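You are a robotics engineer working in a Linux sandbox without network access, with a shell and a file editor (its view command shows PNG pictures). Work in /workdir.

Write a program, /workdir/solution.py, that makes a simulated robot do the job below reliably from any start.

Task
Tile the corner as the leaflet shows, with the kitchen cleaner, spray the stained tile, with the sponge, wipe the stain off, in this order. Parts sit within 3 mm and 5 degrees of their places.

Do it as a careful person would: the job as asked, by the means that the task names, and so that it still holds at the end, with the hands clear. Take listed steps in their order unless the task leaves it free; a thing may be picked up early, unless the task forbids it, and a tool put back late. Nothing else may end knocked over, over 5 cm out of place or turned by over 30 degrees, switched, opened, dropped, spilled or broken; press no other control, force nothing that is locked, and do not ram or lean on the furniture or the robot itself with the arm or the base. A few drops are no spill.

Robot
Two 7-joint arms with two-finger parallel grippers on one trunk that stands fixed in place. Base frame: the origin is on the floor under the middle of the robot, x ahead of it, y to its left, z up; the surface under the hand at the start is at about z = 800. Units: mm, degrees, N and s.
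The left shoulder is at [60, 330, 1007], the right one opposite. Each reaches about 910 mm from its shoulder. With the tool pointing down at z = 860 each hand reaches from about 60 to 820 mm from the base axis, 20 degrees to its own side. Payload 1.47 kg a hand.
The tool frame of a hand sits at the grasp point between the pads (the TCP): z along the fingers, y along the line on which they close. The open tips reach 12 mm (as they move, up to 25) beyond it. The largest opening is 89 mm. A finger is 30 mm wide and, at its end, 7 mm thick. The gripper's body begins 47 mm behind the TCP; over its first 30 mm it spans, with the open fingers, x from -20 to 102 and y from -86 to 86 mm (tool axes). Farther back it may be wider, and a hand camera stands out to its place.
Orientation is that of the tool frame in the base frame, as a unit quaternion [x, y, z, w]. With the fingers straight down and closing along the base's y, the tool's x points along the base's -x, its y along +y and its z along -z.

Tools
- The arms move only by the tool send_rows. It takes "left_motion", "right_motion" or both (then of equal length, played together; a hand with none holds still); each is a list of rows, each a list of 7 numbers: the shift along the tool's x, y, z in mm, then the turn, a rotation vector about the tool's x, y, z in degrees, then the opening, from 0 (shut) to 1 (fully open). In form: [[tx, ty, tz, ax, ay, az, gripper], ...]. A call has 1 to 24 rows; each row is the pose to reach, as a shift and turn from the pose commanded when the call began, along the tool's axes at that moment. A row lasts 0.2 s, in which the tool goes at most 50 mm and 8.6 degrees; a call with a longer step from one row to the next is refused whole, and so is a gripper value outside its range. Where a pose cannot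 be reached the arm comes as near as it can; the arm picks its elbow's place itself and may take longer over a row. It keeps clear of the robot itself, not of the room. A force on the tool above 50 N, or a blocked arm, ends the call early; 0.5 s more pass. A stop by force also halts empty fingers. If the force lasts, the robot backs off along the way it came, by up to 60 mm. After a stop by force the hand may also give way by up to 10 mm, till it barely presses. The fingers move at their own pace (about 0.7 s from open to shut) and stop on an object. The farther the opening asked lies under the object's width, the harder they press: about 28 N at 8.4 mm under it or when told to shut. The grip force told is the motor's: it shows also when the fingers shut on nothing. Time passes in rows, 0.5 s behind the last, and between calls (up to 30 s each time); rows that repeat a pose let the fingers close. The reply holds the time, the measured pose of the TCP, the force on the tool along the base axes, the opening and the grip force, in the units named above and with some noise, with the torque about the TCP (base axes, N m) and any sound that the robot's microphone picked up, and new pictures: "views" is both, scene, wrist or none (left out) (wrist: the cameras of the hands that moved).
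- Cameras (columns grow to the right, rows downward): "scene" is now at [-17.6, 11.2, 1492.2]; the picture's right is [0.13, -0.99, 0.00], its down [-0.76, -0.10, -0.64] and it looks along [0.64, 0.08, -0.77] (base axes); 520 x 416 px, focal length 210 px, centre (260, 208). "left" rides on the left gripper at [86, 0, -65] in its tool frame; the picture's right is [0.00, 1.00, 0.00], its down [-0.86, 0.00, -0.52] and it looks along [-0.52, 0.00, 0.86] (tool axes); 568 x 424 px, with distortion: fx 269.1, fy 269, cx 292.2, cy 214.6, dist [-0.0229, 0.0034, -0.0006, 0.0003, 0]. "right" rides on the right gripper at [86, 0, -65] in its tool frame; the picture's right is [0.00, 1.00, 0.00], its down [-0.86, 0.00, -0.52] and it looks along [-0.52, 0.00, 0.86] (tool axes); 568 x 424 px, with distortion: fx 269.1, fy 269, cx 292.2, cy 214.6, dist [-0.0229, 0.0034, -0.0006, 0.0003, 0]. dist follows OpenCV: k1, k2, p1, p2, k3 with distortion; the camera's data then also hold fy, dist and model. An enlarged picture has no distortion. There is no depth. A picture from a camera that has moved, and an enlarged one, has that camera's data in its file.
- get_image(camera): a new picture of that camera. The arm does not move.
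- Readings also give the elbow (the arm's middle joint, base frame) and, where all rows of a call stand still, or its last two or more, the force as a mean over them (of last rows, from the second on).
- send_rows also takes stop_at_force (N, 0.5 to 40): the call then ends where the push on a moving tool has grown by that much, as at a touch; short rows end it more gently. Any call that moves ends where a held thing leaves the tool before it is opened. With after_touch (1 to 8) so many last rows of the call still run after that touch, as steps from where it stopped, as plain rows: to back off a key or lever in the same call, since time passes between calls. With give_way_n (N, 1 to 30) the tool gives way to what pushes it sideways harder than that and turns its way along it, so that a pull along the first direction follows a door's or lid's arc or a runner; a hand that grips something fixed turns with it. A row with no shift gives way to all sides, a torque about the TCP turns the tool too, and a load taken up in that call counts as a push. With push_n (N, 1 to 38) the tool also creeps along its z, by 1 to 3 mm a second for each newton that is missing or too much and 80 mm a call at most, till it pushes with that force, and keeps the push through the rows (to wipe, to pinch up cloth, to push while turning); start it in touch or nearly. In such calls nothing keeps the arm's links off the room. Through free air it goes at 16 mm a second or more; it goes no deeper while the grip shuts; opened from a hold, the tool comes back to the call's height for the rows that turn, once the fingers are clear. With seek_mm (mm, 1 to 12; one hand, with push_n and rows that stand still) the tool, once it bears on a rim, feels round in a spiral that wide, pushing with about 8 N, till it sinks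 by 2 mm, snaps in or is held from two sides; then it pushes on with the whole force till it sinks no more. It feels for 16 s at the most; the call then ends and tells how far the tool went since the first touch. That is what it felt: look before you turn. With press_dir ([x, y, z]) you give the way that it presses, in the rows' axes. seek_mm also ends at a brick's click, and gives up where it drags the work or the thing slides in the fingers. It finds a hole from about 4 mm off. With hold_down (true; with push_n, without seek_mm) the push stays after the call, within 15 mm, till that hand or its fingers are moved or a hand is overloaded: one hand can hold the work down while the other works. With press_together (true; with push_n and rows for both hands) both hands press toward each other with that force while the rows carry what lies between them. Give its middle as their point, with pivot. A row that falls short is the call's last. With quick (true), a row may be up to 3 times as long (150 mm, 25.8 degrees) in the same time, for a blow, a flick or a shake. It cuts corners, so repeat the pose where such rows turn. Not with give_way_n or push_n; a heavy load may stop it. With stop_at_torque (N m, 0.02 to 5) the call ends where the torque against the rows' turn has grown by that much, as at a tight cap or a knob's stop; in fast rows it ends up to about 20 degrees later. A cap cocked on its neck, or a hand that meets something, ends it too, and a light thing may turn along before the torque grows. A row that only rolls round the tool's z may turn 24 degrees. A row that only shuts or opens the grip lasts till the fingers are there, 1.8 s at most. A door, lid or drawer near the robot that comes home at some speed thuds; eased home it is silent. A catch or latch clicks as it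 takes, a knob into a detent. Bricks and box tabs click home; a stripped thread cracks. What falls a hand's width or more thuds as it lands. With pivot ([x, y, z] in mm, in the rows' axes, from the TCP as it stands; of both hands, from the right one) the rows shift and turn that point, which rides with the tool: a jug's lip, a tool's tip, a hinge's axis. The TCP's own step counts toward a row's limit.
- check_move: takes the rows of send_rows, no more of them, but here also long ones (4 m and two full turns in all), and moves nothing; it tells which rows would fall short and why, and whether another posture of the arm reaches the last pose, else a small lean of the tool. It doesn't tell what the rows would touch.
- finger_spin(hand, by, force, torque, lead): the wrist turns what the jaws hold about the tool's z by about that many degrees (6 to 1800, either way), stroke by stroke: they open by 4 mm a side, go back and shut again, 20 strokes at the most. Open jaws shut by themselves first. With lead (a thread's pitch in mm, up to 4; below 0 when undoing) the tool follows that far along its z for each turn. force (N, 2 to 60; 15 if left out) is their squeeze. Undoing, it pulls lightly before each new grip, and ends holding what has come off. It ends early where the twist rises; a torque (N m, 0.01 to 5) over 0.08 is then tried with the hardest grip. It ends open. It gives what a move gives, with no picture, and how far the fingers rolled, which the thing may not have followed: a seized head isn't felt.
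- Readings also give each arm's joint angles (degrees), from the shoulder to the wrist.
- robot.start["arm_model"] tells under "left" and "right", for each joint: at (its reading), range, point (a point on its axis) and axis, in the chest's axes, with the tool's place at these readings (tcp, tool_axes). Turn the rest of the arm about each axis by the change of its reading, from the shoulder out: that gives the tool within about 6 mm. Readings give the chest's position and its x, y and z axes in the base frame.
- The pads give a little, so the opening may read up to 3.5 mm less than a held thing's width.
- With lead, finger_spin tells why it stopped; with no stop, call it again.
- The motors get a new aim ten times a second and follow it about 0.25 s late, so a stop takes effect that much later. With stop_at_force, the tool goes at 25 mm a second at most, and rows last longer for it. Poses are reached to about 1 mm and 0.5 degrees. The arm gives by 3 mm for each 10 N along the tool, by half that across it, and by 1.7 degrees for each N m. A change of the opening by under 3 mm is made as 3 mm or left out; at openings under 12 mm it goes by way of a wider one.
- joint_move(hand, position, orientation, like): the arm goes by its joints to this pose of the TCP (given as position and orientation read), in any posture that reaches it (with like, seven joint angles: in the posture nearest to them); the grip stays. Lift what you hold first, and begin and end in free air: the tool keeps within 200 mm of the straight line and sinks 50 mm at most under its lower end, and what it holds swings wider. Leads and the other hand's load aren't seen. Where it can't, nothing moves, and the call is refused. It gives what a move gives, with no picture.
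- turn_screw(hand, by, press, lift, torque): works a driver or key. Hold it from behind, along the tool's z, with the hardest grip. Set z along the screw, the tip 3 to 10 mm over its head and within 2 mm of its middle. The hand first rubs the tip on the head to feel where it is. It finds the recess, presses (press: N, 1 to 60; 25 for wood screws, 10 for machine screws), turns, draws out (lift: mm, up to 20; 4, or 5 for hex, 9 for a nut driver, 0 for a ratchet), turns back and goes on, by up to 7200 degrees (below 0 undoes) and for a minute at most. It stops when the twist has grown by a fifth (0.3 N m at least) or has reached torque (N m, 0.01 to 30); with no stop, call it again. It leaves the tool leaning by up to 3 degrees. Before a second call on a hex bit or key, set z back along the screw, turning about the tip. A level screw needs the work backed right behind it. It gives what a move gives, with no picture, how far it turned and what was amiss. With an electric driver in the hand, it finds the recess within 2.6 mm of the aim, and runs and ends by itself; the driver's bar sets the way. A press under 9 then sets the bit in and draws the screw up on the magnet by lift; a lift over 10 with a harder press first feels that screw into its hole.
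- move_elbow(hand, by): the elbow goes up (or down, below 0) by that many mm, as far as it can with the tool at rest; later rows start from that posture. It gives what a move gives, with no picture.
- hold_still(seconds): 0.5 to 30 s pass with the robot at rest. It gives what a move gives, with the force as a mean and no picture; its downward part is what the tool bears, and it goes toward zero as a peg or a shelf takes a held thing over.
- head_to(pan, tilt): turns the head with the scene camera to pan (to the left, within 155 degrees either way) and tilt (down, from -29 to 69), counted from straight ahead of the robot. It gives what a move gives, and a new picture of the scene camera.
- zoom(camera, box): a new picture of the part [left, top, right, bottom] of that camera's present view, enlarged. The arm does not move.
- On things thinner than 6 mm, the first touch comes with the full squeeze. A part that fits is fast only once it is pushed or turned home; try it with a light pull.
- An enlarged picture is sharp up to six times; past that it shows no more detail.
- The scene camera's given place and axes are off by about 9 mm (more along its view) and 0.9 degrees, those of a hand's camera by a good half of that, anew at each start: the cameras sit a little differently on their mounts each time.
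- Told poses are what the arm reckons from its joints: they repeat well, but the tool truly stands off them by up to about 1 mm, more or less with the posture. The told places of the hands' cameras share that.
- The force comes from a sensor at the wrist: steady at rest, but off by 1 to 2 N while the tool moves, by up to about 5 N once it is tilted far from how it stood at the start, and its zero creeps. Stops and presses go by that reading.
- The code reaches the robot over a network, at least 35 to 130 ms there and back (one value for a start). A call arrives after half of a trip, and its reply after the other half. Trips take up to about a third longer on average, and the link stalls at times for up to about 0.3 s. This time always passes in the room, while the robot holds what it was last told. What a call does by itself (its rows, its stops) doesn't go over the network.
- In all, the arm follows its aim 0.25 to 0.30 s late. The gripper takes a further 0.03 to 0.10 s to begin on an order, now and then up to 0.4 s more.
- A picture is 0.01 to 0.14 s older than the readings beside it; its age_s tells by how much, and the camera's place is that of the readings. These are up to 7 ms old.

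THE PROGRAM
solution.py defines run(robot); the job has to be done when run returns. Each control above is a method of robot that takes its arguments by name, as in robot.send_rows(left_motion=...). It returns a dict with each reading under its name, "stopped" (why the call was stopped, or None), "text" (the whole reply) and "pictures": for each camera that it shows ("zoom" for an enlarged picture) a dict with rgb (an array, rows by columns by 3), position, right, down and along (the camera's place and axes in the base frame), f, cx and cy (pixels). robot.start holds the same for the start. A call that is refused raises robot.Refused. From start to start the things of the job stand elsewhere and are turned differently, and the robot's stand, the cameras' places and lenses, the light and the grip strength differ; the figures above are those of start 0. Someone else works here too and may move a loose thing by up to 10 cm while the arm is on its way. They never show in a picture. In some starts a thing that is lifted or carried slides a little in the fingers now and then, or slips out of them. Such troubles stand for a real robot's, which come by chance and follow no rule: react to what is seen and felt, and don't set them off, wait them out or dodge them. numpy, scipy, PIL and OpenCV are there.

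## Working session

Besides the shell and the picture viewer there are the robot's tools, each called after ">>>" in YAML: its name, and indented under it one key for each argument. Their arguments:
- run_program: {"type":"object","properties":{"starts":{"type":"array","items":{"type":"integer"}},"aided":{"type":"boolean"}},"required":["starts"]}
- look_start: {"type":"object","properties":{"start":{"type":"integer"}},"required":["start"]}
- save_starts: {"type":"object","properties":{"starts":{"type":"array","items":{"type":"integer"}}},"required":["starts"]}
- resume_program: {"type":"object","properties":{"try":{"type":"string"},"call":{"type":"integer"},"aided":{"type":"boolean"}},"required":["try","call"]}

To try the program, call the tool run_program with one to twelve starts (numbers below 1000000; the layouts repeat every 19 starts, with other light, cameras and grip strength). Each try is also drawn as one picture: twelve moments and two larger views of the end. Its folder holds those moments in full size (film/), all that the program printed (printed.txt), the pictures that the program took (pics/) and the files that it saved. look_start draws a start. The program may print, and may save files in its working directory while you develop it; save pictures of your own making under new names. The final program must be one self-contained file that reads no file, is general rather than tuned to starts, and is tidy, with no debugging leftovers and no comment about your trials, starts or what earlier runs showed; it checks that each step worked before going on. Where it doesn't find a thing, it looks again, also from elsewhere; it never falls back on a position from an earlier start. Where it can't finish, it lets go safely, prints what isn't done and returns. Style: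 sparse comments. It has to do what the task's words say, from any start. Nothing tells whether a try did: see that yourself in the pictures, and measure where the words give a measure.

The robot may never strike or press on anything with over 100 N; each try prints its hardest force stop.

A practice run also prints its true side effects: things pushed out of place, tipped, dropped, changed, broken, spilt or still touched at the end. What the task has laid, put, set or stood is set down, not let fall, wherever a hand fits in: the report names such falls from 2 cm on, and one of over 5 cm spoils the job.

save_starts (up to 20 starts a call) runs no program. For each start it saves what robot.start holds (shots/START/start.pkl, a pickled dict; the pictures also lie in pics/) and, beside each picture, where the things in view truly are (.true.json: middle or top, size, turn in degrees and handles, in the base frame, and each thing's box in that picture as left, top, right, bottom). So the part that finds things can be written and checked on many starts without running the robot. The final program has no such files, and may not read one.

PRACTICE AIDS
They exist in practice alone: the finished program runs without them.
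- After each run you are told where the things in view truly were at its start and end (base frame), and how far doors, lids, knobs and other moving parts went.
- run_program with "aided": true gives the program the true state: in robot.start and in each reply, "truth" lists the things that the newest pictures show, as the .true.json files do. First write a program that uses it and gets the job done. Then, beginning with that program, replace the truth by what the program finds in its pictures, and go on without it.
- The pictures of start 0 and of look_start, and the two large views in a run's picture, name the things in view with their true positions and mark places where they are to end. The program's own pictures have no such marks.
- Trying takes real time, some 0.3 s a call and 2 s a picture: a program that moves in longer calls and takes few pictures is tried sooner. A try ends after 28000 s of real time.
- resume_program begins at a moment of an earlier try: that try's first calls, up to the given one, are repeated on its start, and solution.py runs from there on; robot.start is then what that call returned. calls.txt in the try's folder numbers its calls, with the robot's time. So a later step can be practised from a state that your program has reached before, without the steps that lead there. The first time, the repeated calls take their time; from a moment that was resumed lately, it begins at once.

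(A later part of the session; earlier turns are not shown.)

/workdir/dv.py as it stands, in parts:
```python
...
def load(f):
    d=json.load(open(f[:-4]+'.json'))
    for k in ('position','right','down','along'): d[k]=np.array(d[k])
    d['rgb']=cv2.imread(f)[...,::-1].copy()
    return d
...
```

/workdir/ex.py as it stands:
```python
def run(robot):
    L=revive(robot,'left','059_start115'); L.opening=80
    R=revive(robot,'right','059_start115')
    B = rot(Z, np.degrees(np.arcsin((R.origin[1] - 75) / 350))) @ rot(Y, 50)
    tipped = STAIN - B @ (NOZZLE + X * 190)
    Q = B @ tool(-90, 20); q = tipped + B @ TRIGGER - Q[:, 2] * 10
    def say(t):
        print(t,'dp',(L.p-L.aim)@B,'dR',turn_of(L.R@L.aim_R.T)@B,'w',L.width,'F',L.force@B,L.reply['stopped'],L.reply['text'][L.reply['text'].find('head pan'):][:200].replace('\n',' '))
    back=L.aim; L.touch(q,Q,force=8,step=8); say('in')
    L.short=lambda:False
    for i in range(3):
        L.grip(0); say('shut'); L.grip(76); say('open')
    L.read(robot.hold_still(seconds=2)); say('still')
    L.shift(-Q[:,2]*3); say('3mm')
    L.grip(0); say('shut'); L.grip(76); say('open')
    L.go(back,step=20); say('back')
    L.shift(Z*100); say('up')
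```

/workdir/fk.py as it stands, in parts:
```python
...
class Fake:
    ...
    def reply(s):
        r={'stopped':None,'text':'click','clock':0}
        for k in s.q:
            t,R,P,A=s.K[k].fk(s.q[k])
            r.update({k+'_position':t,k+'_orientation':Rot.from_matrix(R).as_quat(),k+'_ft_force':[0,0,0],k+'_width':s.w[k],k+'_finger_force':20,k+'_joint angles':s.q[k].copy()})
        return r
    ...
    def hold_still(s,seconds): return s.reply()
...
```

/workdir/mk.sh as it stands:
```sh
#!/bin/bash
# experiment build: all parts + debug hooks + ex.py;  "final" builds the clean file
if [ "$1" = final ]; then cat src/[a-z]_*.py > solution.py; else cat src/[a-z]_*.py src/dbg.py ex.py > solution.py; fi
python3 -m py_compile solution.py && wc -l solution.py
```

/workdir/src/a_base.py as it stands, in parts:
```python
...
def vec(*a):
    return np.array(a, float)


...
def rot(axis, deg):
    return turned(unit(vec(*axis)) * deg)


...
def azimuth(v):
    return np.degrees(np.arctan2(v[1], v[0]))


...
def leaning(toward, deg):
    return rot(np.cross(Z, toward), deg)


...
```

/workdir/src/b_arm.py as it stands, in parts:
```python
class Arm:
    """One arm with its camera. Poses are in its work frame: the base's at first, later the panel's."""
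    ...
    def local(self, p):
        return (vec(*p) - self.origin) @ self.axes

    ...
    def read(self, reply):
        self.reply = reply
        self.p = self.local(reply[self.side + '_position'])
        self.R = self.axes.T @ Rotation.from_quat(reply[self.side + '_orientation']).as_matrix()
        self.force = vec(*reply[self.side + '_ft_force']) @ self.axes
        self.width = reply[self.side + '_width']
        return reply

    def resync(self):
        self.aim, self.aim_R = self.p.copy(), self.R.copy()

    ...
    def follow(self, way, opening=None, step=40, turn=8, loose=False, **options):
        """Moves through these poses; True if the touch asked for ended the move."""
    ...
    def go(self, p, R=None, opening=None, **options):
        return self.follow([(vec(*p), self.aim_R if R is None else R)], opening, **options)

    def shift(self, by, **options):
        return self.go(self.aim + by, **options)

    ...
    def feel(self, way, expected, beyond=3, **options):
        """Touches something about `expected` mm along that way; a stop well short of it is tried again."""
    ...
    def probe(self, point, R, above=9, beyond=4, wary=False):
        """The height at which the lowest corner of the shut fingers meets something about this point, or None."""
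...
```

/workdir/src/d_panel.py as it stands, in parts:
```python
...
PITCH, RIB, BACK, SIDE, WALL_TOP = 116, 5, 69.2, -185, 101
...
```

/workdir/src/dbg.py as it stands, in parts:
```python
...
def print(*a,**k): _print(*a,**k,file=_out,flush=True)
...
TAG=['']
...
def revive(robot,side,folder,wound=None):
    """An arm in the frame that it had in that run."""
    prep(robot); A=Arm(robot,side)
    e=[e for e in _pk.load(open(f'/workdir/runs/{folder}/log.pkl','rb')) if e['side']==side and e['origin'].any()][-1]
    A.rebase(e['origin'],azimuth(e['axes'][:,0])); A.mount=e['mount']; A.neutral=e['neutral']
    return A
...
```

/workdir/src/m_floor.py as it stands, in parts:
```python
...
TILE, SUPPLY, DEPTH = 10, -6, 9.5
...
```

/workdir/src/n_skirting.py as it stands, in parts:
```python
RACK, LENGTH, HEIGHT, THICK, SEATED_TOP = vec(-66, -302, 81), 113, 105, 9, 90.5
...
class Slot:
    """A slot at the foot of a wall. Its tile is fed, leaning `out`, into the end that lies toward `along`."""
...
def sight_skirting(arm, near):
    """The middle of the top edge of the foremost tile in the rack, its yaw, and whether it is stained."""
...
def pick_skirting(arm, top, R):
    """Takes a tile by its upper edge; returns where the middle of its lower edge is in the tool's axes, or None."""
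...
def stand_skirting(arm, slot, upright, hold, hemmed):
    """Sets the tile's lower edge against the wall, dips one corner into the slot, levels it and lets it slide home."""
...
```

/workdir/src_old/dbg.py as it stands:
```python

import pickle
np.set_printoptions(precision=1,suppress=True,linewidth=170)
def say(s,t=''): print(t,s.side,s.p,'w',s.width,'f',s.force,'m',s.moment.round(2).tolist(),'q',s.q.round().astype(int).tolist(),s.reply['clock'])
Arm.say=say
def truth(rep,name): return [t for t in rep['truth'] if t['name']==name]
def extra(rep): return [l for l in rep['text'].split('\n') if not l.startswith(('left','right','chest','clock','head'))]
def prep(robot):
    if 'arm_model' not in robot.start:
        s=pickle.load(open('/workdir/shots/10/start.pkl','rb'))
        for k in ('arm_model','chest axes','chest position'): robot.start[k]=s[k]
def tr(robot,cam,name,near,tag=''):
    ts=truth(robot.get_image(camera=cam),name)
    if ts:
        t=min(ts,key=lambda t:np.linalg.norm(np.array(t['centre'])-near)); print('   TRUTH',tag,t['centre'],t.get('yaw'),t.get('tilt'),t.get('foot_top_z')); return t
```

```bash
cd /workdir; cat src/p_cleaner.py src/q_sponge.py src/z_run.py src/dbg.py; cat ex_sk.py; cat sm.sh sm2.sh
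```

```text
COUNTER, GLAZE = -35, BACK - THICK
SHELF, STAIN, NOZZLE, TRIGGER = vec(390, -400, COUNTER), vec(GLAZE, 0, 38), vec(58, 0, 259), vec(15, 0, 204)
READY = 25  # The nozzle's heading at which the right hand gets round the bottle from behind.


@dataclass
class Thing:
    """Where a thing was last seen, and where it was first taken from."""
    p: np.ndarray
    yaw: float = 0
    home: tuple = None

    def taken(self):
        self.home = self.home or (self.p, self.yaw)

    def is_at(self, p, yaw, period=360):
        return np.linalg.norm(self.p - p) < 20 and abs(wrap(self.yaw - yaw, period)) < 12


@dataclass
class Grasp:
    """A hold on the cleaner, in its own frame: the origin under its neck, x along its nozzle."""
    point: np.ndarray
    angle: float
    pitch: float
    opening: float
    width: float
    roll: float = 0

    def at(self, foot, heading):
        return foot + rot(Z, heading) @ self.point, tool(heading + self.angle, self.pitch)

    def way_in(self, arm, foot, heading):
        p, R = self.at(foot, heading)
        steep = tool(heading + self.angle + self.roll / 3, 60 + self.roll / 2)
        above = arm.within(vec(*(p - R[:, 2] * 130)[:2], foot[2] + 345), steep)
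        return [(above, steep), *[(p - R[:, 2] * 110 + Z * 50, R)] * int(self.pitch < 35), (p - R[:, 2] * 75, R)]


def by_collar(angle):
    return Grasp(Z * 210 - level(angle) * 12, angle, 42 if abs(angle) > 75 else 28, 43, 32)


def by_head(angle, pitch):
    return Grasp(Z * 256 - level(angle) * 8, angle, pitch, 60, 24)


BY_BODY = Grasp(vec(-16, 0, 112), 0, 15, 89, 56, -60)  # Held here, the bottle balances when it is tipped.


def sight_cleaner(arm, near, distance=230):
    """The foot and heading of the cleaner, seen from two sides and from close by."""
    for offset in ((0, 0, 0), (-30, 130, 0), (-30, -130, 0), (-150, 0, 0)):
        foot = near + offset
        for _ in range(4):
            target = foot + Z * 235
            views = [arm.look_from(*gaze(target, tool(arm.bearing(target) + side, 50), distance, 21), height=foot[2] + 330)
                     for side in (24, -24)]
            found = spot_cleaner(views, foot, (150, 170))
            if found is None:
                break
            old, foot = foot, vec(*found[0][:2], near[2])
            if distance < 300 and np.linalg.norm(foot - old) < 25:
                return foot, found[1]
            distance = 230
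        distance = 330
    raise Trouble('the kitchen cleaner was not found standing')


def take_cleaner(arm, grasp, cleaner):
    above, *way = grasp.way_in(arm, cleaner.p, cleaner.yaw)
    arm.swing(*above, grasp.roll)
    arm.follow(way, grasp.opening, step=30)
    p, R = grasp.at(cleaner.p, cleaner.yaw)
    if arm.touch(p, R, force=4, step=5) or abs(arm.grip(0) - grasp.width) > 4:
        raise Slipped('the cleaner could not be taken')
    cleaner.taken()
    arm.go(p + Z * 16, step=8)


def leave_cleaner(arm, grasp):
    arm.grip(grasp.opening)
    heading = heading_of(arm.aim_R) - grasp.angle
    out = grasp.way_in(arm, arm.aim - rot(Z, heading) @ grasp.point, heading)[::-1]
    arm.go(*out[0], step=12)
    arm.follow(out[1:], step=30)


def set_cleaner(arm, grasp, foot, heading):
    p, R = grasp.at(foot, heading)
    arm.go(p + Z * 30, R, step=12, turn=5)
    if not arm.touch(p - Z * 12, force=6):
        raise Trouble('the cleaner found nothing to stand on')
    arm.grip(grasp.opening)
    # The bottle may have slid down till its head rests on the fingers.
    arm.touch(p, force=6)
    leave_cleaner(arm, grasp)


def carry_cleaner(arm, grasp, cleaner, goal):
    """Takes the cleaner to another foot and heading, over the walls if that is far."""
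    take_cleaner(arm, grasp, cleaner)
    (p, P), (q, Q) = grasp.at(cleaner.p, cleaner.yaw), grasp.at(*goal)
    if np.linalg.norm(p - q) > 150:
        high = WALL_TOP + 40 + grasp.point[2]
        over = [vec(*(r - level(arm.bearing(r)) * 50 * (foot[2] < 0))[:2], high) for r, foot in ((p, cleaner.p), (q, goal[0]))]
        arm.follow([(p + Z * 60, P), (over[0], P), (over[1], Q), (q + Z * 60, Q)], step=20, turn=4)
    set_cleaner(arm, grasp, *goal)


def far_grasp(arm, foot, heading):
    """How to hold the cleaner at arm's length: by its collar, or by its head if the trigger is in the way."""
    angle = wrap(arm.bearing(foot) - heading)
    return by_collar(np.clip(angle - 15, -95, 95)) if abs(angle) < 125 else by_head(180, 40)


def nearer(foot):
    """A place on the panel where the hand reaches round the cleaner more easily."""
    return vec(foot[0], max(foot[1] - 60, -100), TILE)


def next_move(arm, foot, heading, goal, wanted):
    """The grasp, foot and heading that bring the cleaner nearer to its goal. On the panel the hand keeps to easy headings."""
    if foot[2] == COUNTER:
        grasp = far_grasp(arm, foot, heading)
        if goal[2] == COUNTER:
            return grasp, goal, wanted
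        off = wrap(arm.bearing(goal) + 28 - grasp.angle - wanted)
        return (grasp, goal, wanted) if abs(off) < 58 else (grasp, nearer(goal), wanted + off - np.sign(off) * 58)
    if goal[2] == COUNTER:
        grasp = far_grasp(arm, goal, wanted)
        off = wrap(arm.bearing(foot) + 28 - grasp.angle - heading)
        if abs(off) < 70:
            return grasp, goal, wanted
        goal, wanted = nearer(foot), heading + off - np.sign(off) * 56
    angle = min((0, 180), key=lambda a: max(abs(wrap(h + a - arm.bearing(goal))) for h in (heading, wanted)))
    return by_head(angle, 60), goal, wanted


def bring_cleaner(arm, cleaner, goal, wanted):
    """Moves the cleaner till it is seen standing at the goal with about the wanted heading."""
    for _ in range(10):
        if cleaner.is_at(goal, wanted):
            return
        grasp, *to = next_move(arm, cleaner.p, cleaner.yaw, goal, wanted)
        try:
            carry_cleaner(arm, grasp, cleaner, to)
            near = to[0]
        except Slipped:
            near = min(cleaner.p, to[0], key=lambda p: np.linalg.norm((p - arm.p)[:2]))
            leave_cleaner(arm, grasp)
        cleaner.p, cleaner.yaw = sight_cleaner(arm, near)
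    raise Trouble('the cleaner could not be brought to its place')


def squeeze(arm, p, R):
    """Works the trigger at this pose; tells how often it clicked."""
    back, clicks = arm.aim, 0
    if not arm.touch(p, R, force=8, step=8):
        for _ in range(4):
            arm.grip(0)
            clicks += 'click' in arm.reply['text']
            arm.grip(76)
    arm.go(back, step=20)
    return clicks


def spray(right, left, cleaner):
    """Tips the cleaner toward the stain with one hand while the other works its trigger; tells how often it sprayed."""
    B = rot(Z, np.degrees(np.arcsin((right.origin[1] - 75) / 350))) @ rot(Y, 50)
    tipped, grasp, clicks = STAIN - B @ (NOZZLE + X * 190), BY_BODY, 0
    take_cleaner(right, grasp, cleaner)
    p, R = grasp.at(cleaner.p, cleaner.yaw)
    aside = vec(p[0] - 120, (tipped + B @ grasp.point)[1] - 15, 185), tool(10, 35)
    right.follow([(p + Z * 35, R), aside, (tipped + B @ grasp.point, B @ tool(0, grasp.pitch))], step=15, turn=4)
    Q = B @ tool(-90, 20)
    q = tipped + B @ TRIGGER - Q[:, 2] * 10
    way = [(q - Q[:, 2] * 120 + Z * 100, tool(-100, 70)), (q - Q[:, 2] * 95, Q)]
    try:
        left.follow(way, 80)
        for _ in range(4):
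            found = spot_held(left.look(), tipped, B)
            if found is None:
                break
            grasp = replace(grasp, point=(right.aim - found[0]) @ B @ rot(Y, found[1]), pitch=grasp.pitch - found[1])
            right.go(tipped + B @ grasp.point, B @ tool(0, grasp.pitch), step=5, turn=2)
            if np.linalg.norm(found[0] + B @ rot(Y, found[1]) @ TRIGGER - tipped - B @ TRIGGER) < 6:
                clicks += squeeze(left, q, Q)
            if clicks > 2:
                break
    finally:
        left.go(*way[0])
        left.park()
        if right.held:
            p, R = grasp.at(cleaner.p, cleaner.yaw)
            right.follow([aside, (p + Z * 35, R)], step=15, turn=4)
            set_cleaner(right, grasp, cleaner.p, cleaner.yaw)
    return clicks


def spray_stain(right, left, cleaner):
    """Fetches the cleaner onto the tiled floor, where it can be taken by its body, sprays and puts it back."""
    cleaner.p, cleaner.yaw = sight_cleaner(right, cleaner.p, 330)
    stand, clicks = vec(-6, np.clip(40 - right.origin[1], -60, 100), TILE), 0
    for _ in range(4):
        bring_cleaner(right, cleaner, stand, READY)
        try:
            clicks += spray(right, left, cleaner)
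        except Slipped:
            leave_cleaner(right, BY_BODY)
        cleaner.p, cleaner.yaw = sight_cleaner(right, stand)
        if clicks > 2:
            break
    bring_cleaner(right, cleaner, *cleaner.home)
    if not clicks:
        raise Trouble('the cleaner would not spray')


SPONGE = 90, 60, 32


def sight_sponge(arm, near):
    """The middle of the sponge's top and its yaw."""
    for offset in ((0, 0, 0), (-20, 110, 0), (-20, -110, 0), (110, 0, 0), (-110, 0, 0)):
        p = near + offset
        for _ in range(4):
            view = arm.look_from(*gaze(p, tool(arm.bearing(p), 45), 380), height=260)
            found = spot_sponge(view, p, (190, 190))
            if found is None:
                break
            old, p = p, found[0]
            if np.linalg.norm(p - old) < 25:
                return found
    raise Trouble('the sponge was not found')


def sponge_hold(arm, top, yaw, cleaner):
    """The hand's pose on the sponge: tipped back, which lifts the camera over the wall, and leaning away from the cleaner."""
    away = (top - cleaner) * (1, 1, 0)
    bearing = arm.bearing(top) - 45
    R = leaning(unit(away), np.clip((150 - np.linalg.norm(away)) / 2.5, 0, 12)) @ tool(bearing + wrap(yaw - bearing, 180), 65)
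    return top - Z * 20 - R[:, 2] * tip(45), R


def scrub(arm):
    """Rubs the end of the sponge to and fro over the stain."""
    R = tool(0, 65)
    p = vec(GLAZE - SPONGE[0] / 2, 0, TILE + 4 + SPONGE[2] - 20) - R[:, 2] * tip(45)
    arm.hop(p - X * 16, R, height=190)
    if not arm.feel(X, 16, 14, force=3):
        raise Slipped('the sponge did not meet the tile')
    for _ in range(2):
        strokes = [(0, 35, 0), (0, -35, 0), (0, -35, 11), (0, 35, 11), (0, 35, 22), (0, -35, 22), (0, 0, 0)]
        start = vec(arm.aim[0], *p[1:])
        arm.follow([(start + d, R) for d in strokes], step=18, push_n=6, press_dir=(R.T @ X).tolist())
    arm.go(p - X * 30 + Z * 20, R, step=15)
    arm.shift(-X * 5)


def wipe_stain(arm, sponge, cleaner):
    """Takes the sponge, scrubs the stain and lays the sponge back, till it is seen lying there."""
    near, wiped = sponge.p, False
    for _ in range(7):
        sponge.p, sponge.yaw = sight_sponge(arm, near)
        if wiped and sponge.is_at(*sponge.home, 180):
            return
        p, R = sponge_hold(arm, sponge.p, sponge.yaw, cleaner.p)
        try:
            arm.hop(p + Z * 45, R, 74, height=190)
            if arm.touch(p, force=8, step=5) or not (arm.grip(42) and arm.held):
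                raise Slipped('the sponge could not be taken')
            sponge.taken()
            arm.shift(Z * 45, step=10)
            if not wiped:
                scrub(arm)
                wiped = True
            near, yaw = sponge.home
            turn = rot(Z, wrap(yaw - sponge.yaw, 180))
            arm.set_down(near + turn @ (p - sponge.p), turn @ R)
        except Slipped:
            near = vec(*arm.p[:2], (TILE if abs(arm.p[0]) < BACK and abs(arm.p[1]) < -SIDE else COUNTER) + SPONGE[2])
            arm.let_go()
    raise Trouble('the sponge could not be handled')


def stain_left(arm):
    view = arm.look_from(vec(-70, 0, 105), tool(180))
    return stain(view, vec(GLAZE, 0, SEATED_TOP - HEIGHT / 2), vec(-Y, Z, -X).T)


def clean_tile(right, left):
    cleaner, sponge = Thing(SHELF), Thing(vec(240, -335, COUNTER + SPONGE[2]))
    for _ in range(3):
        spray_stain(right, left, cleaner)
        wipe_stain(right, sponge, cleaner)
        right_skirting(right, Slot(vec(BACK, 0, RIB), -X, Y))
        if stain_left(right) < STAINED:
            return
    raise Trouble('the stain would not come off')


def find_work(right, left):
    right.park()
    find_panel(left)
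    left.park()
    find_panel(right, (left.origin, azimuth(left.axes[:, 0])))


def tile_floors(right, left):
    for cell in CELLS:
        arm, other = (right, left) if cell.hand == 'right' else (left, right)
        other.park()
        tile_floor(arm, cell)


def run(robot):
    right, left = Arm(robot, 'right'), Arm(robot, 'left')
    steps = [('finding the panel', lambda: find_work(right, left)), ('tiling the floor', lambda: tile_floors(right, left)),
             ('setting the skirting', lambda: tile_walls(right)), ('spraying and wiping the stain', lambda: clean_tile(right, left))]
    try:
        while steps:
            steps[0][1]()
            steps.pop(0)
    except (Trouble, robot.Refused) as trouble:
        print(f'Not done: {", ".join(name for name, _ in steps)} ({trouble}).')
    for arm in (left, right):
        try:
            if arm.held:
                arm.set_down(*arm.held)
            arm.park()
        except (Trouble, robot.Refused) as trouble:
            print(f'The {arm.side} hand could not be cleared ({trouble}).')
import pickle as _pk, time as _tm
np.set_printoptions(precision=1,suppress=True,linewidth=190)
LOG=[]; TRUTH=[[]]
_out=open('dbg.txt','w'); _print=print
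def print(*a,**k): _print(*a,**k,file=_out,flush=True)
def _look(self):
    rep=self.robot.get_image(camera=self.side); TRUTH[0]=rep.get('truth') or []
    LOG.append(dict(side=self.side,pic=rep['pictures'][self.side],p=self.p,R=self.R,width=self.width,origin=self.origin,axes=self.axes,mount=self.mount,neutral=self.neutral,truth=rep.get('truth'),tag=TAG[-1],clock=self.reply['clock']))
    return View(self,rep['pictures'][self.side])
Arm.look=_look
TAG=['']
def _fmt(r):
    if isinstance(r,(tuple,list)): return '('+' '.join(_fmt(x) for x in r)+')'
    if isinstance(r,np.ndarray): return str(r) if r.ndim==1 else 'R'
    if isinstance(r,(float,np.floating)): return f'{r:.2f}'
    return str(r) if isinstance(r,(int,bool,str,np.bool_,type(None))) else type(r).__name__
def _trace(name,owner=None,show=None):
    f=getattr(owner,name) if owner else globals().get(name)
    if f is None: return
    def g(*a,**k):
        TAG.append(name)
        try: r=f(*a,**k)
        except Exception as e:
            A=a[0]; print(' '*len(TAG)+name,'RAISED',repr(e),*([A.p,'q',np.round(A.reply[A.side+'_joint angles']).astype(int).tolist(),A.reply['clock']] if isinstance(A,Arm) else [])); raise
        finally: TAG.pop()
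        print(' '*len(TAG)+name,show(r,*a,**k) if show else _fmt(r)); return r
    setattr(owner,name,g) if owner else globals().__setitem__(name,g)
def tr(A,name,near):
    ts=[t for t in A.robot.get_image(camera=A.side).get('truth') or [] if name in t['name']]
    if ts:
        t=min(ts,key=lambda t:np.linalg.norm(A.local(t['centre'])-near)); return f"TRUE {A.local(t['centre'])-near} {t.get('yaw')} {t.get('tilt')} {t.get('foot_top_z')}"
def qs(A): return 'q'+str(np.round(A.reply[A.side+'_joint angles']).astype(int).tolist()).replace(' ','')+f" t{A.reply['clock']}"
_feel=Arm.feel
def _f(self,way,expected,*a,**k):
    s=self.aim; TAG.append('feel')
    try: r=_feel(self,way,expected,*a,**k)
    finally: TAG.pop()
    if TAG[-1]!='probe': print(' '*len(TAG)+f' feel {bool(r)} {(self.p-s)@way-expected:.1f}',end='')
    return r
Arm.feel=_f
_trace('probe',Arm,lambda r,A,p,*a,**k:f'{_fmt(r)} for {p}')
_trace('register',None,lambda r,A,*a:f'{r} {A.side} {A.origin} {azimuth(A.axes[:,0]):.2f} {A.mount} {qs(A)}')
_trace('spot_panel'); _trace('loose_tiles'); _trace('pick_tile',None,lambda r,A,*a:f'{A.p} w {A.width} {qs(A)}')
_trace('lay_tile',None,lambda r,A,*a:qs(A)); _trace('seat_tile'); _trace('tile_floor',None,lambda r,A,c:f'{c.middle} ======')
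for _n in 'spot_standing stain spot_sponge spot_cleaner seat_skirting sight_skirting'.split(): _trace(_n)
_trace('pick_skirting',None,lambda r,A,*a:f'{_fmt(r)} w {A.width} {qs(A)}'); _trace('stand_skirting',None,lambda r,A,s,*a:f'{s.foot} {qs(A)}')
_touch=Arm.touch
def _to(self,goal,*a,**k):
    r=_touch(self,goal,*a,**k)
    if TAG[-1] in ('stand_skirting','pick_tile','pick_skirting') and (r or TAG[-1]=='stand_skirting'): print(' '*len(TAG)+f' touch {bool(r)} {self.p-goal} F{self.force}')
    return r
Arm.touch=_to
def prep(robot):
    if 'arm_model' not in robot.start:
        s=_pk.load(open('/workdir/shots/10/start.pkl','rb'))
        for k in ('arm_model','chest axes','chest position'): robot.start[k]=s[k]
VERB=[0]
_follow=Arm.follow
def _fo(self,way,*a,**k):
    r=_follow(self,way,*a,**k)
    if VERB[0]: print('      .',r,self.p,'F',self.force,'w',self.width,'M',self.reply[self.side+'_moment'])
    return r
Arm.follow=_fo
def revive(robot,side,folder,wound=None):
    """An arm in the frame that it had in that run."""
    prep(robot); A=Arm(robot,side)
    e=[e for e in _pk.load(open(f'/workdir/runs/{folder}/log.pkl','rb')) if e['side']==side and e['origin'].any()][-1]
    A.rebase(e['origin'],azimuth(e['axes'][:,0])); A.mount=e['mount']; A.neutral=e['neutral']
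    return A
for _n in 'take_cleaner set_cleaner squeeze scrub wipe_stain'.split(): _trace(_n,None,lambda r,A,*a:f'{_fmt(r)} {A.p} w {A.width} {A.reply[A.side+"_finger_force"]} F {A.force} {qs(A)}')
_trace('sight_cleaner',None,lambda r,A,*a:f'{_fmt(r)} {qs(A)}'); _trace('sight_sponge')
_trace('spot_held',None,lambda r,v,f,B:r and f'{(r[0]+B@rot(Y,r[1])@TRIGGER-f-B@TRIGGER)@B} {r[1]:.1f}')
_trace('carry_cleaner',None,lambda r,A,g,s,t:f'angle {g.angle:.0f} {s.yaw:.0f}->{t[1]:.0f} ---')
_read=Arm.read; QLOG=[]
def _rd(self,reply):
    r=_read(self,reply); QLOG.append((reply['clock'],self.side,reply[self.side+'_joint angles'],TAG[-1] if TAG else '')); return r
Arm.read=_rd

_grip=Arm.grip
def _gr(self,o):
    if o==14: print('     release F',self.force,'M',self.reply['right_moment'],self.p-self.aim)
    return _grip(self,o)
Arm.grip=_gr
_jm=Arm.swing
def _sw(self,*a):
    t=self.reply['clock']; n=len(QLOG); _jm(self,*a)
    print('      swing',self.side,len(QLOG)-n,round(self.reply['clock']-t,1),qs(self))
Arm.swing=_sw
def run(robot):
  try:
    A=revive(robot,'right',FOLDER)
    _g=Arm.grip
    def g(self,o):
        if o==14: print('      release F',self.force,'M',self.reply['right_moment'],self.p-self.aim)
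        return _g(self,o)
    Arm.grip=g
    tile_walls(A)
  except Exception as e:
    import traceback; print(traceback.format_exc())
#!/bin/bash
# compact view of a debug log
grep -v "probe [89]\.[0-9]* for\|^   *loose_tiles\|spot_\|probe -[5-7]\.\|probe 83[45]\.\|seat_tile True\|sight_skirting\|seat_skirting True" $1/dbg.txt | sed 's/  */ /g' | cut -c1-${2:-150}
#!/bin/bash
# the later steps only, and anything odd before
for r in "$@"; do echo == $r; awk '/TILED/{f=1} f||/RAISED|Traceback/' $r/dbg.txt | grep -v "spot_cl\|spot_sp" | sed 's/  */ /g;s/ None//' | cut -c1-170; done
```

View /workdir/start0/pics/000_scene.png

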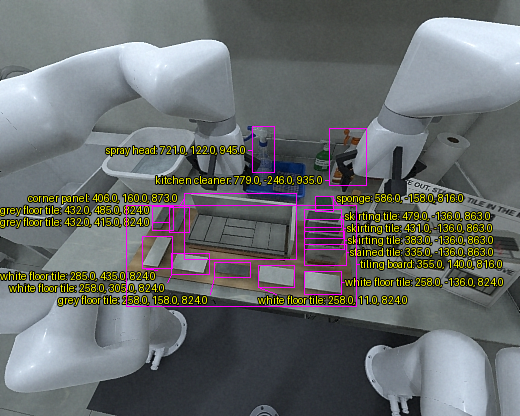

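```bash
cd /workdir; for s in 128 133 115 145; do echo == $s; awk '/sight_skirting/{f=1} /TILED/{f=0} f' runs/064_start$s/dbg.txt | grep -v "spot_\|stain \|sight_\|pick_" | sed 's/  */ /g' | cut -c1-150 | head -42; done
```

```text
== 128
 feel True -0.1 touch False [-0.1 0. -0.1] F[-0.9 -0.2 -3.1]
 touch False [ 0.4 -0.2 0.5] F[-0.5 -0.4 -3.4]
 release F [-0.5 0.4 0.5] M [-0.26, -0.19, -0.09] [-0.4 0.7 1.7]
 stand_skirting [69.2 0. 5. ] q[31,22,25,88,-17,69,-31] t552.0
 probe 87.52 for [54.2 0. 90.5]
 seat_skirting True
 feel True -7.0 touch False [-0. 0.1 0.4] F[-0.9 -0.5 -2.6]
 touch False [ 0.1 -0.1 0.1] F[ 0.3 -0.7 -2.4]
 release F [-0.2 -0.3 -2.5] M [0.11, -0.04, 0.01] [ 0.2 -0.4 0.5]
 stand_skirting [ 69.2 116. 5. ] q[41,31,19,77,-8,58,-32] t609.4
 probe 87.25 for [ 54.2 116. 90.5]
 seat_skirting True
 feel True -0.3 touch False [-1. 0.4 0.1] F[-0.9 -0.6 -2.9]
 touch True [-0.6 0.5 1.9] F[-0.6 -0.6 -2.8]
 release F [-6. -5.2 6.6] M [0.05, 0.05, 0.05] [ 0.1 -1.6 4.1]
 stand_skirting [ 69.2 -116. 5. ] q[19,3,23,112,-7,60,-44] t662.6
 probe 100.32 for [ 54.2 -116. 90.5]
 probe 103.02 for [ 54.2 -146. 90.5]
 probe 97.32 for [ 54.2 -86. 90.5]
 probe 98.82 for [ 54.2 -116. 90.5]
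 probe 103.12 for [ 54.2 -146. 90.5]
 probe 94.92 for [ 54.2 -86. 90.5]
 probe 97.12 for [ 54.2 -116. 90.5]
 probe 100.92 for [ 54.2 -146. 90.5]
 probe 92.02 for [ 54.2 -86. 90.5]
 probe 96.92 for [ 54.2 -116. 90.5]
 probe 100.82 for [ 54.2 -146. 90.5]
 probe 92.82 for [ 54.2 -86. 90.5]
 probe 96.92 for [ 54.2 -116. 90.5]
 probe 99.82 for [ 54.2 -146. 90.5]
 probe 91.92 for [ 54.2 -86. 90.5]
 probe 96.32 for [ 54.2 -116. 90.5]
 probe 100.92 for [ 54.2 -146. 90.5]
 probe 92.52 for [ 54.2 -86. 90.5]
 seat_skirting RAISED Trouble('a skirting tile would not sink into its slot') [ 53.5 -112. 160. ] q [20, -4, 26, 123, -23, 45, -30] 903.7
 tile_walls RAISED Trouble('a skirting tile would not sink into its slot') [ 53.5 -112. 160. ] q [20, -4, 26, 123, -23, 45, -30] 903.7
== 133
 feel True 0.3 touch False [-0.5 -0.1 0.3] F[-1.5 0.2 -3. ]
 touch False [-0.1 -0.4 1.5] F[-0.6 -0.6 -0.6]
 release F [-0.2 2. 4.2] M [0.02, -0.05, 0.0] [-1.1 0.7 3.6]
 stand_skirting [69.2 0. 5. ] q[33,32,30,74,-23,75,-26] t553.6
 probe 96.99 for [54.2 0. 90.5]
 probe 100.99 for [54.2 30. 90.5]
 probe 92.79 for [ 54.2 -30. 90.5]
 probe 96.99 for [54.2 0. 90.5]
 probe 100.89 for [54.2 30. 90.5]
 probe 93.09 for [ 54.2 -30. 90.5]
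 probe 96.99 for [54.2 0. 90.5]
 probe 101.09 for [54.2 30. 90.5]
 probe 93.19 for [ 54.2 -30. 90.5]
 probe 87.79 for [54.2 0. 90.5]
 seat_skirting True
 feel True 0.0 touch False [-0.3 -0.4 0.2] F[-0.7 -0.3 -2.3]
 touch False [ 0.1 0.4 -0.1] F[-0.2 -0.2 -2.7]
 release F [-0.2 1.5 2.8] M [-0.16, -0.06, 0.01] [-0.4 0.8 2.5]
 stand_skirting [ 69.2 116. 5. ] q[38,31,22,85,2,38,-39] t733.9
 probe 87.32 for [ 54.2 116. 90.5]
 seat_skirting True
 feel True -0.1 touch False [-0.6 -0.3 -0.5] F[-0.6 -0.5 -1.9]
 touch False [-0.1 0.3 0.1] F[-0.1 -0.3 -2.5]
 release F [-2.1 -1.8 3.8] M [0.23, 0.08, 0.0] [-0.4 -0.3 2.2]
 stand_skirting [ 69.2 -116. 5. ] q[10,12,39,103,-14,63,-36] t786.9
 probe 87.69 for [ 54.2 -116. 90.5]
 seat_skirting True
 feel True -0.1 touch False [0.1 1.1 0.3] F[-0.2 -0. -2.2]
 touch False [0.1 0.5 0.5] F[-0.4 -0.5 -0.4]
 release F [-1.4 0.2 4.4] M [-0.23, -0.33, -0.07] [-1. 1.4 2.4]
 stand_skirting [ 0. -185. 5.] q[24,4,24,108,-7,73,50] t839.8
 probe 86.69 for [ 0. -170. 90.5]
 seat_skirting True
== 115
 feel True 0.1 touch False [-0.3 0. -0.1] F[-0.4 -0. -2.7]
 touch True [-0. 0.6 1.5] F[ 0.2 0.2 -2.3]
 release F [-1.1 2. 3.7] M [-0.21, -0.15, 0.05] [-0.7 1.9 3.7]
 stand_skirting [69.2 0. 5. ] q[21,6,24,108,-8,62,-42] t673.9
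 probe 87.80 for [54.2 0. 90.5]
 seat_skirting True
 stand_skirting RAISED Slipped('the right hand lost what it held') [ -16.6 -301.5 123.7] q [16, -28, -8, 145, -4, 63, -78] 701.6
 feel True 0.1 touch False [-0.1 -0.8 -0.1] F[-0.7 0.7 -2.8]
 touch False [-0.1 -0.6 -0.3] F[ 0.7 0.1 -1.8]
 release F [-1.6 2.5 2.3] M [-0.25, -0.2, 0.0] [-0.3 0.7 2.3]
 stand_skirting [ 69.2 116. 5. ] q[38,24,18,84,-14,70,-31] t742.6
 probe 87.80 for [ 54.2 116. 90.5]
 seat_skirting True
 feel True 0.1 touch False [-0.3 0.1 0.5] F[-1.5 0.6 -2.2]
 touch False [-0.3 -0.3 1.7] F[-0.8 0.7 -0.5]
 release F [-3.4 -2.5 6.6] M [0.02, 0.06, -0.16] [-0. -1. 4.]
 stand_skirting [ 69.2 -116. 5. ] q[24,-9,7,125,-2,57,-58] t795.0
 probe 87.60 for [ 54.2 -116. 90.5]
 seat_skirting True
 feel True -0.0 touch False [-0.1 0.2 -0. ] F[-0.8 0.5 -2.8]
 touch False [-0.3 0.1 0.1] F[-0.5 -0.7 -1.5]
 release F [-4. 1.6 4.3] M [-0.12, -0.16, 0.0] [-0.6 0.7 2.5]
 stand_skirting [ 0. -185. 5.] q[27,-15,4,129,-6,70,33] t849.5
 probe 87.80 for [ 0. -170. 90.5]
 seat_skirting True
== 145
 feel True -0.1 touch False [-0.6 -0.1 -0.4] F[ 0.2 -0.1 -2.5]
 touch False [0.1 0.6 1.2] F[-0. -0.2 -0.9]
 release F [-1. 0.9 3.1] M [-0.24, -0.06, 0.06] [-0.9 1.6 3.4]
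 stand_skirting [69.2 0. 5. ] q[36,6,9,108,-7,62,-43] t544.0
 probe 87.18 for [54.2 0. 90.5]
 seat_skirting True
 feel True -0.0 touch False [-0.4 -0.7 -0.4] F[-0.8 -0.4 -2.4]
 touch False [ 0.1 -0.1 1. ] F[-0.2 -0.5 -0.4]
 release F [-0.3 1.4 4.6] M [-0.3, 0.03, -0.02] [-0.7 1.4 3.2]
 stand_skirting [ 69.2 116. 5. ] q[46,24,8,84,-10,69,-34] t599.0
 probe 87.38 for [ 54.2 116. 90.5]
 seat_skirting True
 feel True 0.0 touch False [ 0. 0.4 -0.5] F[-0.9 -0.1 -2. ]
 touch False [ 0.4 -0.2 0.1] F[ 0.1 -0.1 -2.4]
 release F [-2. -3.1 4.2] M [0.09, 0.03, -0.1] [ 0. -0.2 2.3]
 stand_skirting [ 69.2 -116. 5. ] q[32,-9,0,124,-4,58,-57] t651.4
 probe 87.78 for [ 54.2 -116. 90.5]
 seat_skirting True
 feel True -0.8 touch False [-0. 0.4 0. ] F[ 0. 0.4 -2.1]
 touch False [-0.2 -0.4 0.4] F[ 0.4 -0. -2.3]
 release F [-0.8 1.8 2.9] M [-0.07, -0.11, -0.05] [-0.1 0.4 2.3]
 stand_skirting [ 0. -185. 5.] q[31,-15,0,128,-7,70,34] t704.6
 probe 87.58 for [ 0. -170. 90.5]
 seat_skirting True
```

```bash
cd /workdir; python3 -c "
import pickle
L=pickle.load(open('runs/064_start128/log.pkl','rb'))
for t in L[-1]['truth']: print(t)
print([ (e['tag'],e['clock']) for e in L[-8:]])
"; awk '\$0~/ 6[0-6][0-9]\./' runs/064_start128/calls.txt 2>/dev/null | head -5; grep -n "" runs/064_start128/calls.txt | sed -n '330,372p' | cut -c1-120; ls runs | tail -12
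```

```text
{'name': 'white floor tile', 'centre': [400.0, 202.0, 840.0], 'size': [113.0, 55.0, 10.0], 'yaw': 180.0, 'tilt': 0, 'foot_top_z': [835.0, 845.0]}
{'name': 'white floor tile', 'centre': [400.0, 261.0, 840.0], 'size': [113.0, 55.0, 10.0], 'yaw': -180.0, 'tilt': 0, 'foot_top_z': [835.0, 845.0]}
{'name': 'white floor tile', 'centre': [400.0, 29.0, 840.0], 'size': [113.0, 55.0, 10.0], 'yaw': 0.0, 'tilt': 0, 'foot_top_z': [835.0, 845.0]}
{'name': 'white floor tile', 'centre': [400.0, -29.0, 840.0], 'size': [113.0, 55.0, 10.0], 'yaw': 0.0, 'tilt': 0, 'foot_top_z': [835.0, 845.0]}
{'name': 'grey floor tile', 'centre': [401.0, 116.0, 840.0], 'size': [113.0, 36.0, 10.0], 'yaw': -90.0, 'tilt': 0, 'foot_top_z': [835.0, 845.0]}
{'name': 'grey floor tile', 'centre': [439.0, 116.0, 840.0], 'size': [113.0, 36.0, 10.0], 'yaw': -90.0, 'tilt': 0, 'foot_top_z': [835.0, 845.0]}
{'name': 'grey floor tile', 'centre': [361.0, 116.0, 840.0], 'size': [113.0, 36.0, 10.0], 'yaw': -90.0, 'tilt': 0, 'foot_top_z': [835.0, 845.0]}
{'name': 'skirting tile', 'centre': [479.0, -186.0, 863.0], 'size': [113.0, 9.0, 105.0], 'yaw': -90.0, 'tilt': 0, 'foot_top_z': [811.0, 916.0]}
{'name': 'stained tile', 'centre': [465.0, 116.0, 873.0], 'size': [113.0, 9.0, 105.0], 'yaw': -90.0, 'tilt': 0, 'foot_top_z': [821.0, 926.0]}
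{'name': 'skirting tile', 'centre': [431.0, -186.0, 863.0], 'size': [113.0, 9.0, 105.0], 'yaw': -90.0, 'tilt': 0, 'foot_top_z': [811.0, 916.0]}
{'name': 'kitchen cleaner', 'centre': [819.0, -347.0, 935.0], 'size': [111.0, 58.0, 270.0], 'yaw': 4.0, 'tilt': 0, 'foot_top_z': [800.0, 1070.0]}
{'name': 'sponge', 'centre': [728.0, -227.0, 816.0], 'corners': [[760.0, -270.0, 803.0], [756.0, -181.0, 803.0], [696.0, -184.0, 803.0], [700.0, -274.0, 817.0]], 'top_z': 832.0}
{'name': 'corner panel', 'centre': [406.0, 110.0, 873.0], 'size': [383.0, 151.0, 125.0], 'yaw': -90.0, 'tilt': 0, 'foot_top_z': [811.0, 936.0]}
{'name': 'tiling board', 'centre': [355.0, 90.0, 816.0], 'size': [760.0, 300.0, 33.0], 'yaw': -90.0, 'tilt': 0, 'foot_top_z': [800.0, 833.0]}
{'name': 'nail brush', 'centre': [650.0, -340.0, 817.0], 'size': [95.0, 36.0, 34.0], 'yaw': -20.0, 'tilt': 0, 'foot_top_z': [800.0, 834.0]}
{'name': 'tiling leaflet', 'centre': [419.0, -525.0, 933.0], 'size': [420.0, 193.0, 265.0], 'yaw': -110.0, 'tilt': 0, 'foot_top_z': [800.0, 1065.0]}
[('pick_tile', 384.9), ('pick_tile', 391.2), ('pick_tile', 451.9), ('pick_tile', 455.4), ('pick_tile', 460.5), ('sight_skirting', 517.5), ('sight_skirting', 571.9), ('sight_skirting', 629.5)]
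330:330 616.2 s send_rows
331:331 617.4 s send_rows
332:332 619.1 s send_rows
333:333 621.7 s send_rows
334:334 623.2 s send_rows
335:335 625.0 s send_rows
336:336 628.7 s send_rows
337:337 629.5 s send_rows
338:338 629.6 s get_image
339:339 632.8 s send_rows
340:340 633.7 s send_rows
341:341 635.7 s send_rows
342:342 637.0 s send_rows
343:343 638.2 s send_rows
344:344 642.3 s send_rows
345:345 646.2 s send_rows
346:346 647.1 s send_rows
347:347 648.6 s send_rows
348:348 650.6 s send_rows
349:349 652.9 s send_rows
350:350 653.7 s send_rows
351:351 656.4 s send_rows
352:352 659.6 s send_rows
353:353 661.1 s send_rows
354:354 662.6 s send_rows
355:355 663.8 s send_rows
356:356 667.0 s send_rows
357:357 668.4 s send_rows
358:358 669.8 s send_rows
359:359 671.0 s send_rows
360:360 672.1 s send_rows
361:361 675.1 s send_rows
362:362 676.6 s send_rows
363:363 678.0 s send_rows
364:364 679.3 s send_rows
365:365 681.5 s send_rows
366:366 685.3 s send_rows
367:367 686.8 s send_rows
368:368 688.2 s send_rows
369:369 689.6 s send_rows
370:370 691.5 s send_rows
371:371 695.9 s send_rows
372:372 701.0 s send_rows
061_start132
062_start126
063_start116
064_start115
064_start116
064_start119
064_start126
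064_start128
064_start132
064_start133
064_start145
065_start115
```

```bash
cd /workdir; cat > ex_sv.py <<'EOF'
def run(robot):
  try:
    A=revive(robot,'right',FOLDER)
    slots = [*(Slot(vec(BACK, i * PITCH, RIB), -X, Y * (i or 1)) for i in (0, 1, -1)), Slot(vec(0, SIDE, RIB), Y, -X)]
    f0=Arm.follow
    def f(self,way,*a,**k):
        r=f0(self,way,*a,**k)
        if 'stand_skirting' in TAG and self.p[2]<150:
            ts=[t for t in self.robot.get_image(camera='right').get('truth') or [] if 'skirting' in t['name'] or 'stained' in t['name']]
            t=min(ts,key=lambda t:np.linalg.norm(self.local(t['centre'])-self.p))
            print('   .',int(bool(r)),self.p,self.p-self.aim,'F',self.force,'M',self.reply['right_moment'],'T',self.local(t['centre']),t['yaw'],t['tilt'],np.array(t['foot_top_z'])-835)
        return r
    Arm.follow=f
    for slot in slots[FIRST:LAST]:
        top, yaw, stained = sight_skirting(A, RACK+X*48*slots.index(slot) if 0 else RACK+X*48*FIRST)
        upright=slot.upright(A)
        hold = pick_skirting(A, top, rot(Z, 180 + yaw - azimuth(slot.out)) @ upright)
        stand_skirting(A, slot, upright, hold, False)
        R, u, edge = leaning(slot.out, 25) @ slot.upright(A), slot.along, slot.edge + slot.out * 6
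        A.probe(edge, R, 22, 8)
  except Exception as e:
    import traceback; print(traceback.format_exc())
EOF
(echo "FOLDER='064_start128'; FIRST,LAST=2,3"; cat ex_sv.py) > ex.py; ./mk.sh
```

```text
1423 solution.py
```

>>> resume_program:
  try: "064_start128"
  call: 337
  aided: true

```text
start 128: the program ran to its end; ended at 674 s after 33 calls; force stops 0; side effects: none; picture: runs/066_start128/film.png
truly, at the start (base frame, mm): white floor tile middle [285.0, 385.0, 824.0], turned 0.0 degrees; white floor tile middle [258.0, 255.0, 824.0], turned -90.0 degrees; white floor tile middle [258.0, -39.0, 824.0], turned -90.0 degrees; white floor tile middle [258.0, -186.0, 824.0], turned -90.0 degrees; grey floor tile middle [432.0, 365.0, 824.0], turned 0.0 degrees; grey floor tile middle [432.0, 435.0, 824.0], turned 0.0 degrees; grey floor tile middle [258.0, 108.0, 824.0], turned -90.0 degrees; skirting tile middle [479.0, -186.0, 863.0], turned -90.0 degrees; stained tile middle [335.0, -186.0, 863.0], turned -90.0 degrees; skirting tile middle [383.0, -186.0, 863.0], turned -90.0 degrees; skirting tile middle [431.0, -186.0, 863.0], turned -90.0 degrees; kitchen cleaner middle [819.0, -347.0, 935.0], turned 4.0 degrees; sponge middle [728.0, -227.0, 816.0]; corner panel middle [406.0, 110.0, 873.0], turned -90.0 degrees; tiling board middle [355.0, 90.0, 816.0], turned -90.0 degrees; blue nozzle middle [728.0, 123.0, 1068.0], turned to 0.0 degrees (shut 0.0, open 90.0)
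truly, at the end (base frame, mm): white floor tile middle [400.0, 202.0, 840.0], turned 180.0 degrees; white floor tile middle [400.0, 261.0, 840.0], turned -180.0 degrees; white floor tile middle [400.0, 29.0, 840.0], turned 0.0 degrees; white floor tile middle [400.0, -29.0, 840.0], turned 0.0 degrees; grey floor tile middle [401.0, 116.0, 840.0], turned -90.0 degrees; grey floor tile middle [439.0, 116.0, 840.0], turned -90.0 degrees; grey floor tile middle [361.0, 116.0, 840.0], turned -90.0 degrees; skirting tile middle [479.0, -186.0, 863.0], turned -90.0 degrees; stained tile middle [465.0, 116.0, 873.0], turned -90.0 degrees; skirting tile middle [465.0, 232.0, 873.0], turned -90.0 degrees; skirting tile middle [465.0, 0.0, 873.0], turned -90.0 degrees; kitchen cleaner middle [819.0, -347.0, 935.0], turned 4.0 degrees; sponge middle [728.0, -227.0, 816.0]; corner panel middle [406.0, 110.0, 873.0], turned -90.0 degrees; tiling board middle [355.0, 90.0, 816.0], turned -90.0 degrees; blue-topped spray bottle middle [721.0, 69.0, 911.0], turned -97.0 degrees
truly, parts that move: blue nozzle turns from 0 (shut) to 90 (open) degrees: 0 at the start, 0 to 0 on the way, 0 at the end; left double base unit door turns from 0 (shut) to 108 (open) degrees: 0 at the start, 0 to 0 on the way, 0 at the end; top drawer slides from 0 (shut) to 475 (open) mm: 0 at the start, 0 to 0 on the way, 0 at the end; second drawer slides from 0 (shut) to 475 (open) mm: 0 at the start, 0 to 0 on the way, 0 at the end; blue trigger turns from 0 (shut) to 30 (open) degrees: -0 at the start, -0 to -0 on the way, -0 at the end
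```

```bash
cd /workdir; d=$(ls -d runs/* | tail -1); echo $d; sed 's/  */ /g' $d/dbg.txt | cut -c1-190
```

```text
runs/066_start128
 spot_standing ([ 27. -302. 25.7] R)
 stain 0
 sight_skirting ([ 31.5 -302. 81. ] -0.22 False)
 pick_skirting [ -0.2 0. 118. ] w 9.2 q[10,-11,11,135,3,56,-71] t638.9
 . 0 [ 31.4 -302.2 123.7] [-0.1 -0.2 0.1] F [-0.7 -0.6 -3.1] M [0.08, -0.1, 0.0] T [ 31.2 -302.1 58. ] -90.0 0 [ 6. 111.]
 . 0 [ 30.3 -115.9 142. ] [-0.9 -0.1 0. ] F [-0.4 -0.6 -3. ] M [0.09, -0.06, 0.01] T [ 29.6 -116.1 77. ] -90.0 0 [ 24. 129.]
 . 1 [ 30.8 -115.6 127.8] [0. 0. 0.] F [-0.8 -0.2 -2.2] M [0.07, -0.13, 0.0] T [ 30.6 -116.1 63. ] -90.0 0 [ 10. 115.]
 feel True 0.2 . 0 [ 30.6 -115.9 139.7] [-0.2 -0.3 -0.1] F [-0.5 -0.5 -2.9] M [0.06, -0.09, 0.0] T [ 29.6 -116.1 74. ] -90.0 0 [ 22. 127.]
 . 0 [ 46.3 -124.7 136.4] [ 0.3 -0.7 -0.4] F [-0.6 -0.5 -3.2] M [0.07, -0.08, 0.0] T [ 53.5 -122.1 71. ] -90.0 7 [ 16. 127.]
 . 0 [ 51.5 -119.6 130. ] [-0. 0.4 0.2] F [-1. -0.4 -2.6] M [0.0, 0.02, -0.04] T [ 58.6 -117.1 65. ] -90.0 7 [ 10. 120.]
 . 0 [ 50.9 -119.7 122.3] [-0.6 0.3 0.5] F [-0.6 -0.7 -2.4] M [0.08, -0.01, -0.01] T [ 58.6 -117.1 57. ] -90.0 7 [ 2. 112.]
 touch False [-0.6 0.3 0.5] F[-0.6 -0.7 -2.4]
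 . 0 [ 49.9 -119.6 122.4] [-0.4 0.4 0.6] F [-0.2 -0.6 -2.5] M [0.07, -0.01, 0.01] T [ 57.6 -117.1 57. ] -90.0 7 [ 2. 113.]
 . 0 [ 50. -119.6 116.8] [-0.3 0.4 0.5] F [ 0.2 -0.3 -2.8] M [0.05, -0.17, 0.03] T [ 57.6 -117.1 52. ] -90.0 7 [ -4. 107.]
 touch False [-0.3 0.4 0.5] F[ 0.2 -0.3 -2.8]
 . 0 [ 50.6 -118. 116.4] [-0. 0.2 2.4] F [-1.9 -2.5 2.4] M [0.25, -0.21, -0.01] T [ 57.6 -117.1 51. ] -90.0 7 [ -2. 105.]
 release F [-1.9 -2.5 2.4] M [0.25, -0.21, -0.01] [-0. 0.2 2.4]
 . 0 [ 50.5 -117.9 116.5] [-0.1 0.3 2.5] F [-0.7 -1.1 0. ] M [0.14, -0.08, 0.02] T [ 64.6 -116.1 38. ] -90.0 0 [-14. 91.]
 stand_skirting [ 69.2 -116. 5. ] q[19,3,23,111,-6,60,-46] t666.1
 probe 87.72 for [ 54.2 -116. 90.5]
```

```bash
cd /workdir; cat > ex.py <<'EOF'
FOLDER='064_start128'
def run(robot):
  try:
    A=arm=revive(robot,'right',FOLDER)
    slot=Slot(vec(BACK, -PITCH, RIB), -X, -Y)
    top, yaw, stained = sight_skirting(A, RACK+X*96)
    upright=slot.upright(A)
    hold = pick_skirting(A, top, rot(Z, 180 + yaw - azimuth(slot.out)) @ upright)
    u, n = slot.along, slot.out
    spot = slot.foot + n * 38 + Z * (TILE - RIB + 14) - upright @ hold
    high = WALL_TOP + 18 - (upright @ hold)[2]
    arm.follow([(arm.aim + Z * 30, arm.aim_R)], step=12)
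    arm.follow([(vec(*arm.aim[:2], high), arm.aim_R), (vec(*(spot + n * 30)[:2], high), upright), (spot, upright)], step=25, turn=6)
    arm.feel(-Z, 14, 4)
    hold = upright.T @ vec(*(upright @ hold)[:2], TILE + 0.4 - arm.p[2])
    arm.shift(Z * 12)
    def pose(along, out, up, roll):
        M = leaning(n, 7) @ leaning(u, roll)
        corner = slot.foot + u * (LENGTH / 2 + along) + n * out + Z * up
        return corner - M @ (u * LENGTH / 2 - n * THICK / 2 + upright @ hold), M @ upright
    base=[None]
    def at(*a,pic=False):
        arm.go(*pose(*a),step=1,turn=0.5,loose=True); arm.read(robot.hold_still(seconds=1))
        f=np.r_[arm.force,np.array(arm.reply['right_moment'])*10]
        if base[0] is None: base[0]=f
        s=''
        if pic:
            ts=[t for t in robot.get_image(camera='right').get('truth') or [] if 'skirting' in t['name']]
            t=min(ts,key=lambda t:np.linalg.norm(arm.local(t['centre'])-arm.p)); s=f"{arm.local(t['centre'])} {np.array(t['foot_top_z'])-835}"
        print(a,arm.p-arm.aim,f-base[0],s)
    arm.follow([pose(2, 12, 14, 3), pose(2, 4, 13, 3)], step=10, turn=3)
    arm.resync()
    at(2,4,13,3)
    at(2,-1.5,12,3); at(-2,-1.5,6,3); at(-2,-1.5,-2,3); at(-2,-.3,-2,3)
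    for up in (-5.5,-7.5,-8.5,-9.5,-10.5,-11.5): at(-2,-.3,up,3,pic=up in(-7.5,-11.5))
    at(-2,-.3,-7.5,3)
    for al in (-1,0,1,2,3): at(al,-.3,-7.5,3,pic=al==3)
    for r in (2.5,2,1.5,1,0.5,0): at(2,-.3,-7.5,r,pic=r in (2,0))
    for up in (-8.5,-9.5,-10.5): at(2,-.3,up,0,pic=up==-10.5)
  except Exception as e:
    import traceback; print(traceback.format_exc())
EOF
./mk.sh
```

```text
1441 solution.py
```

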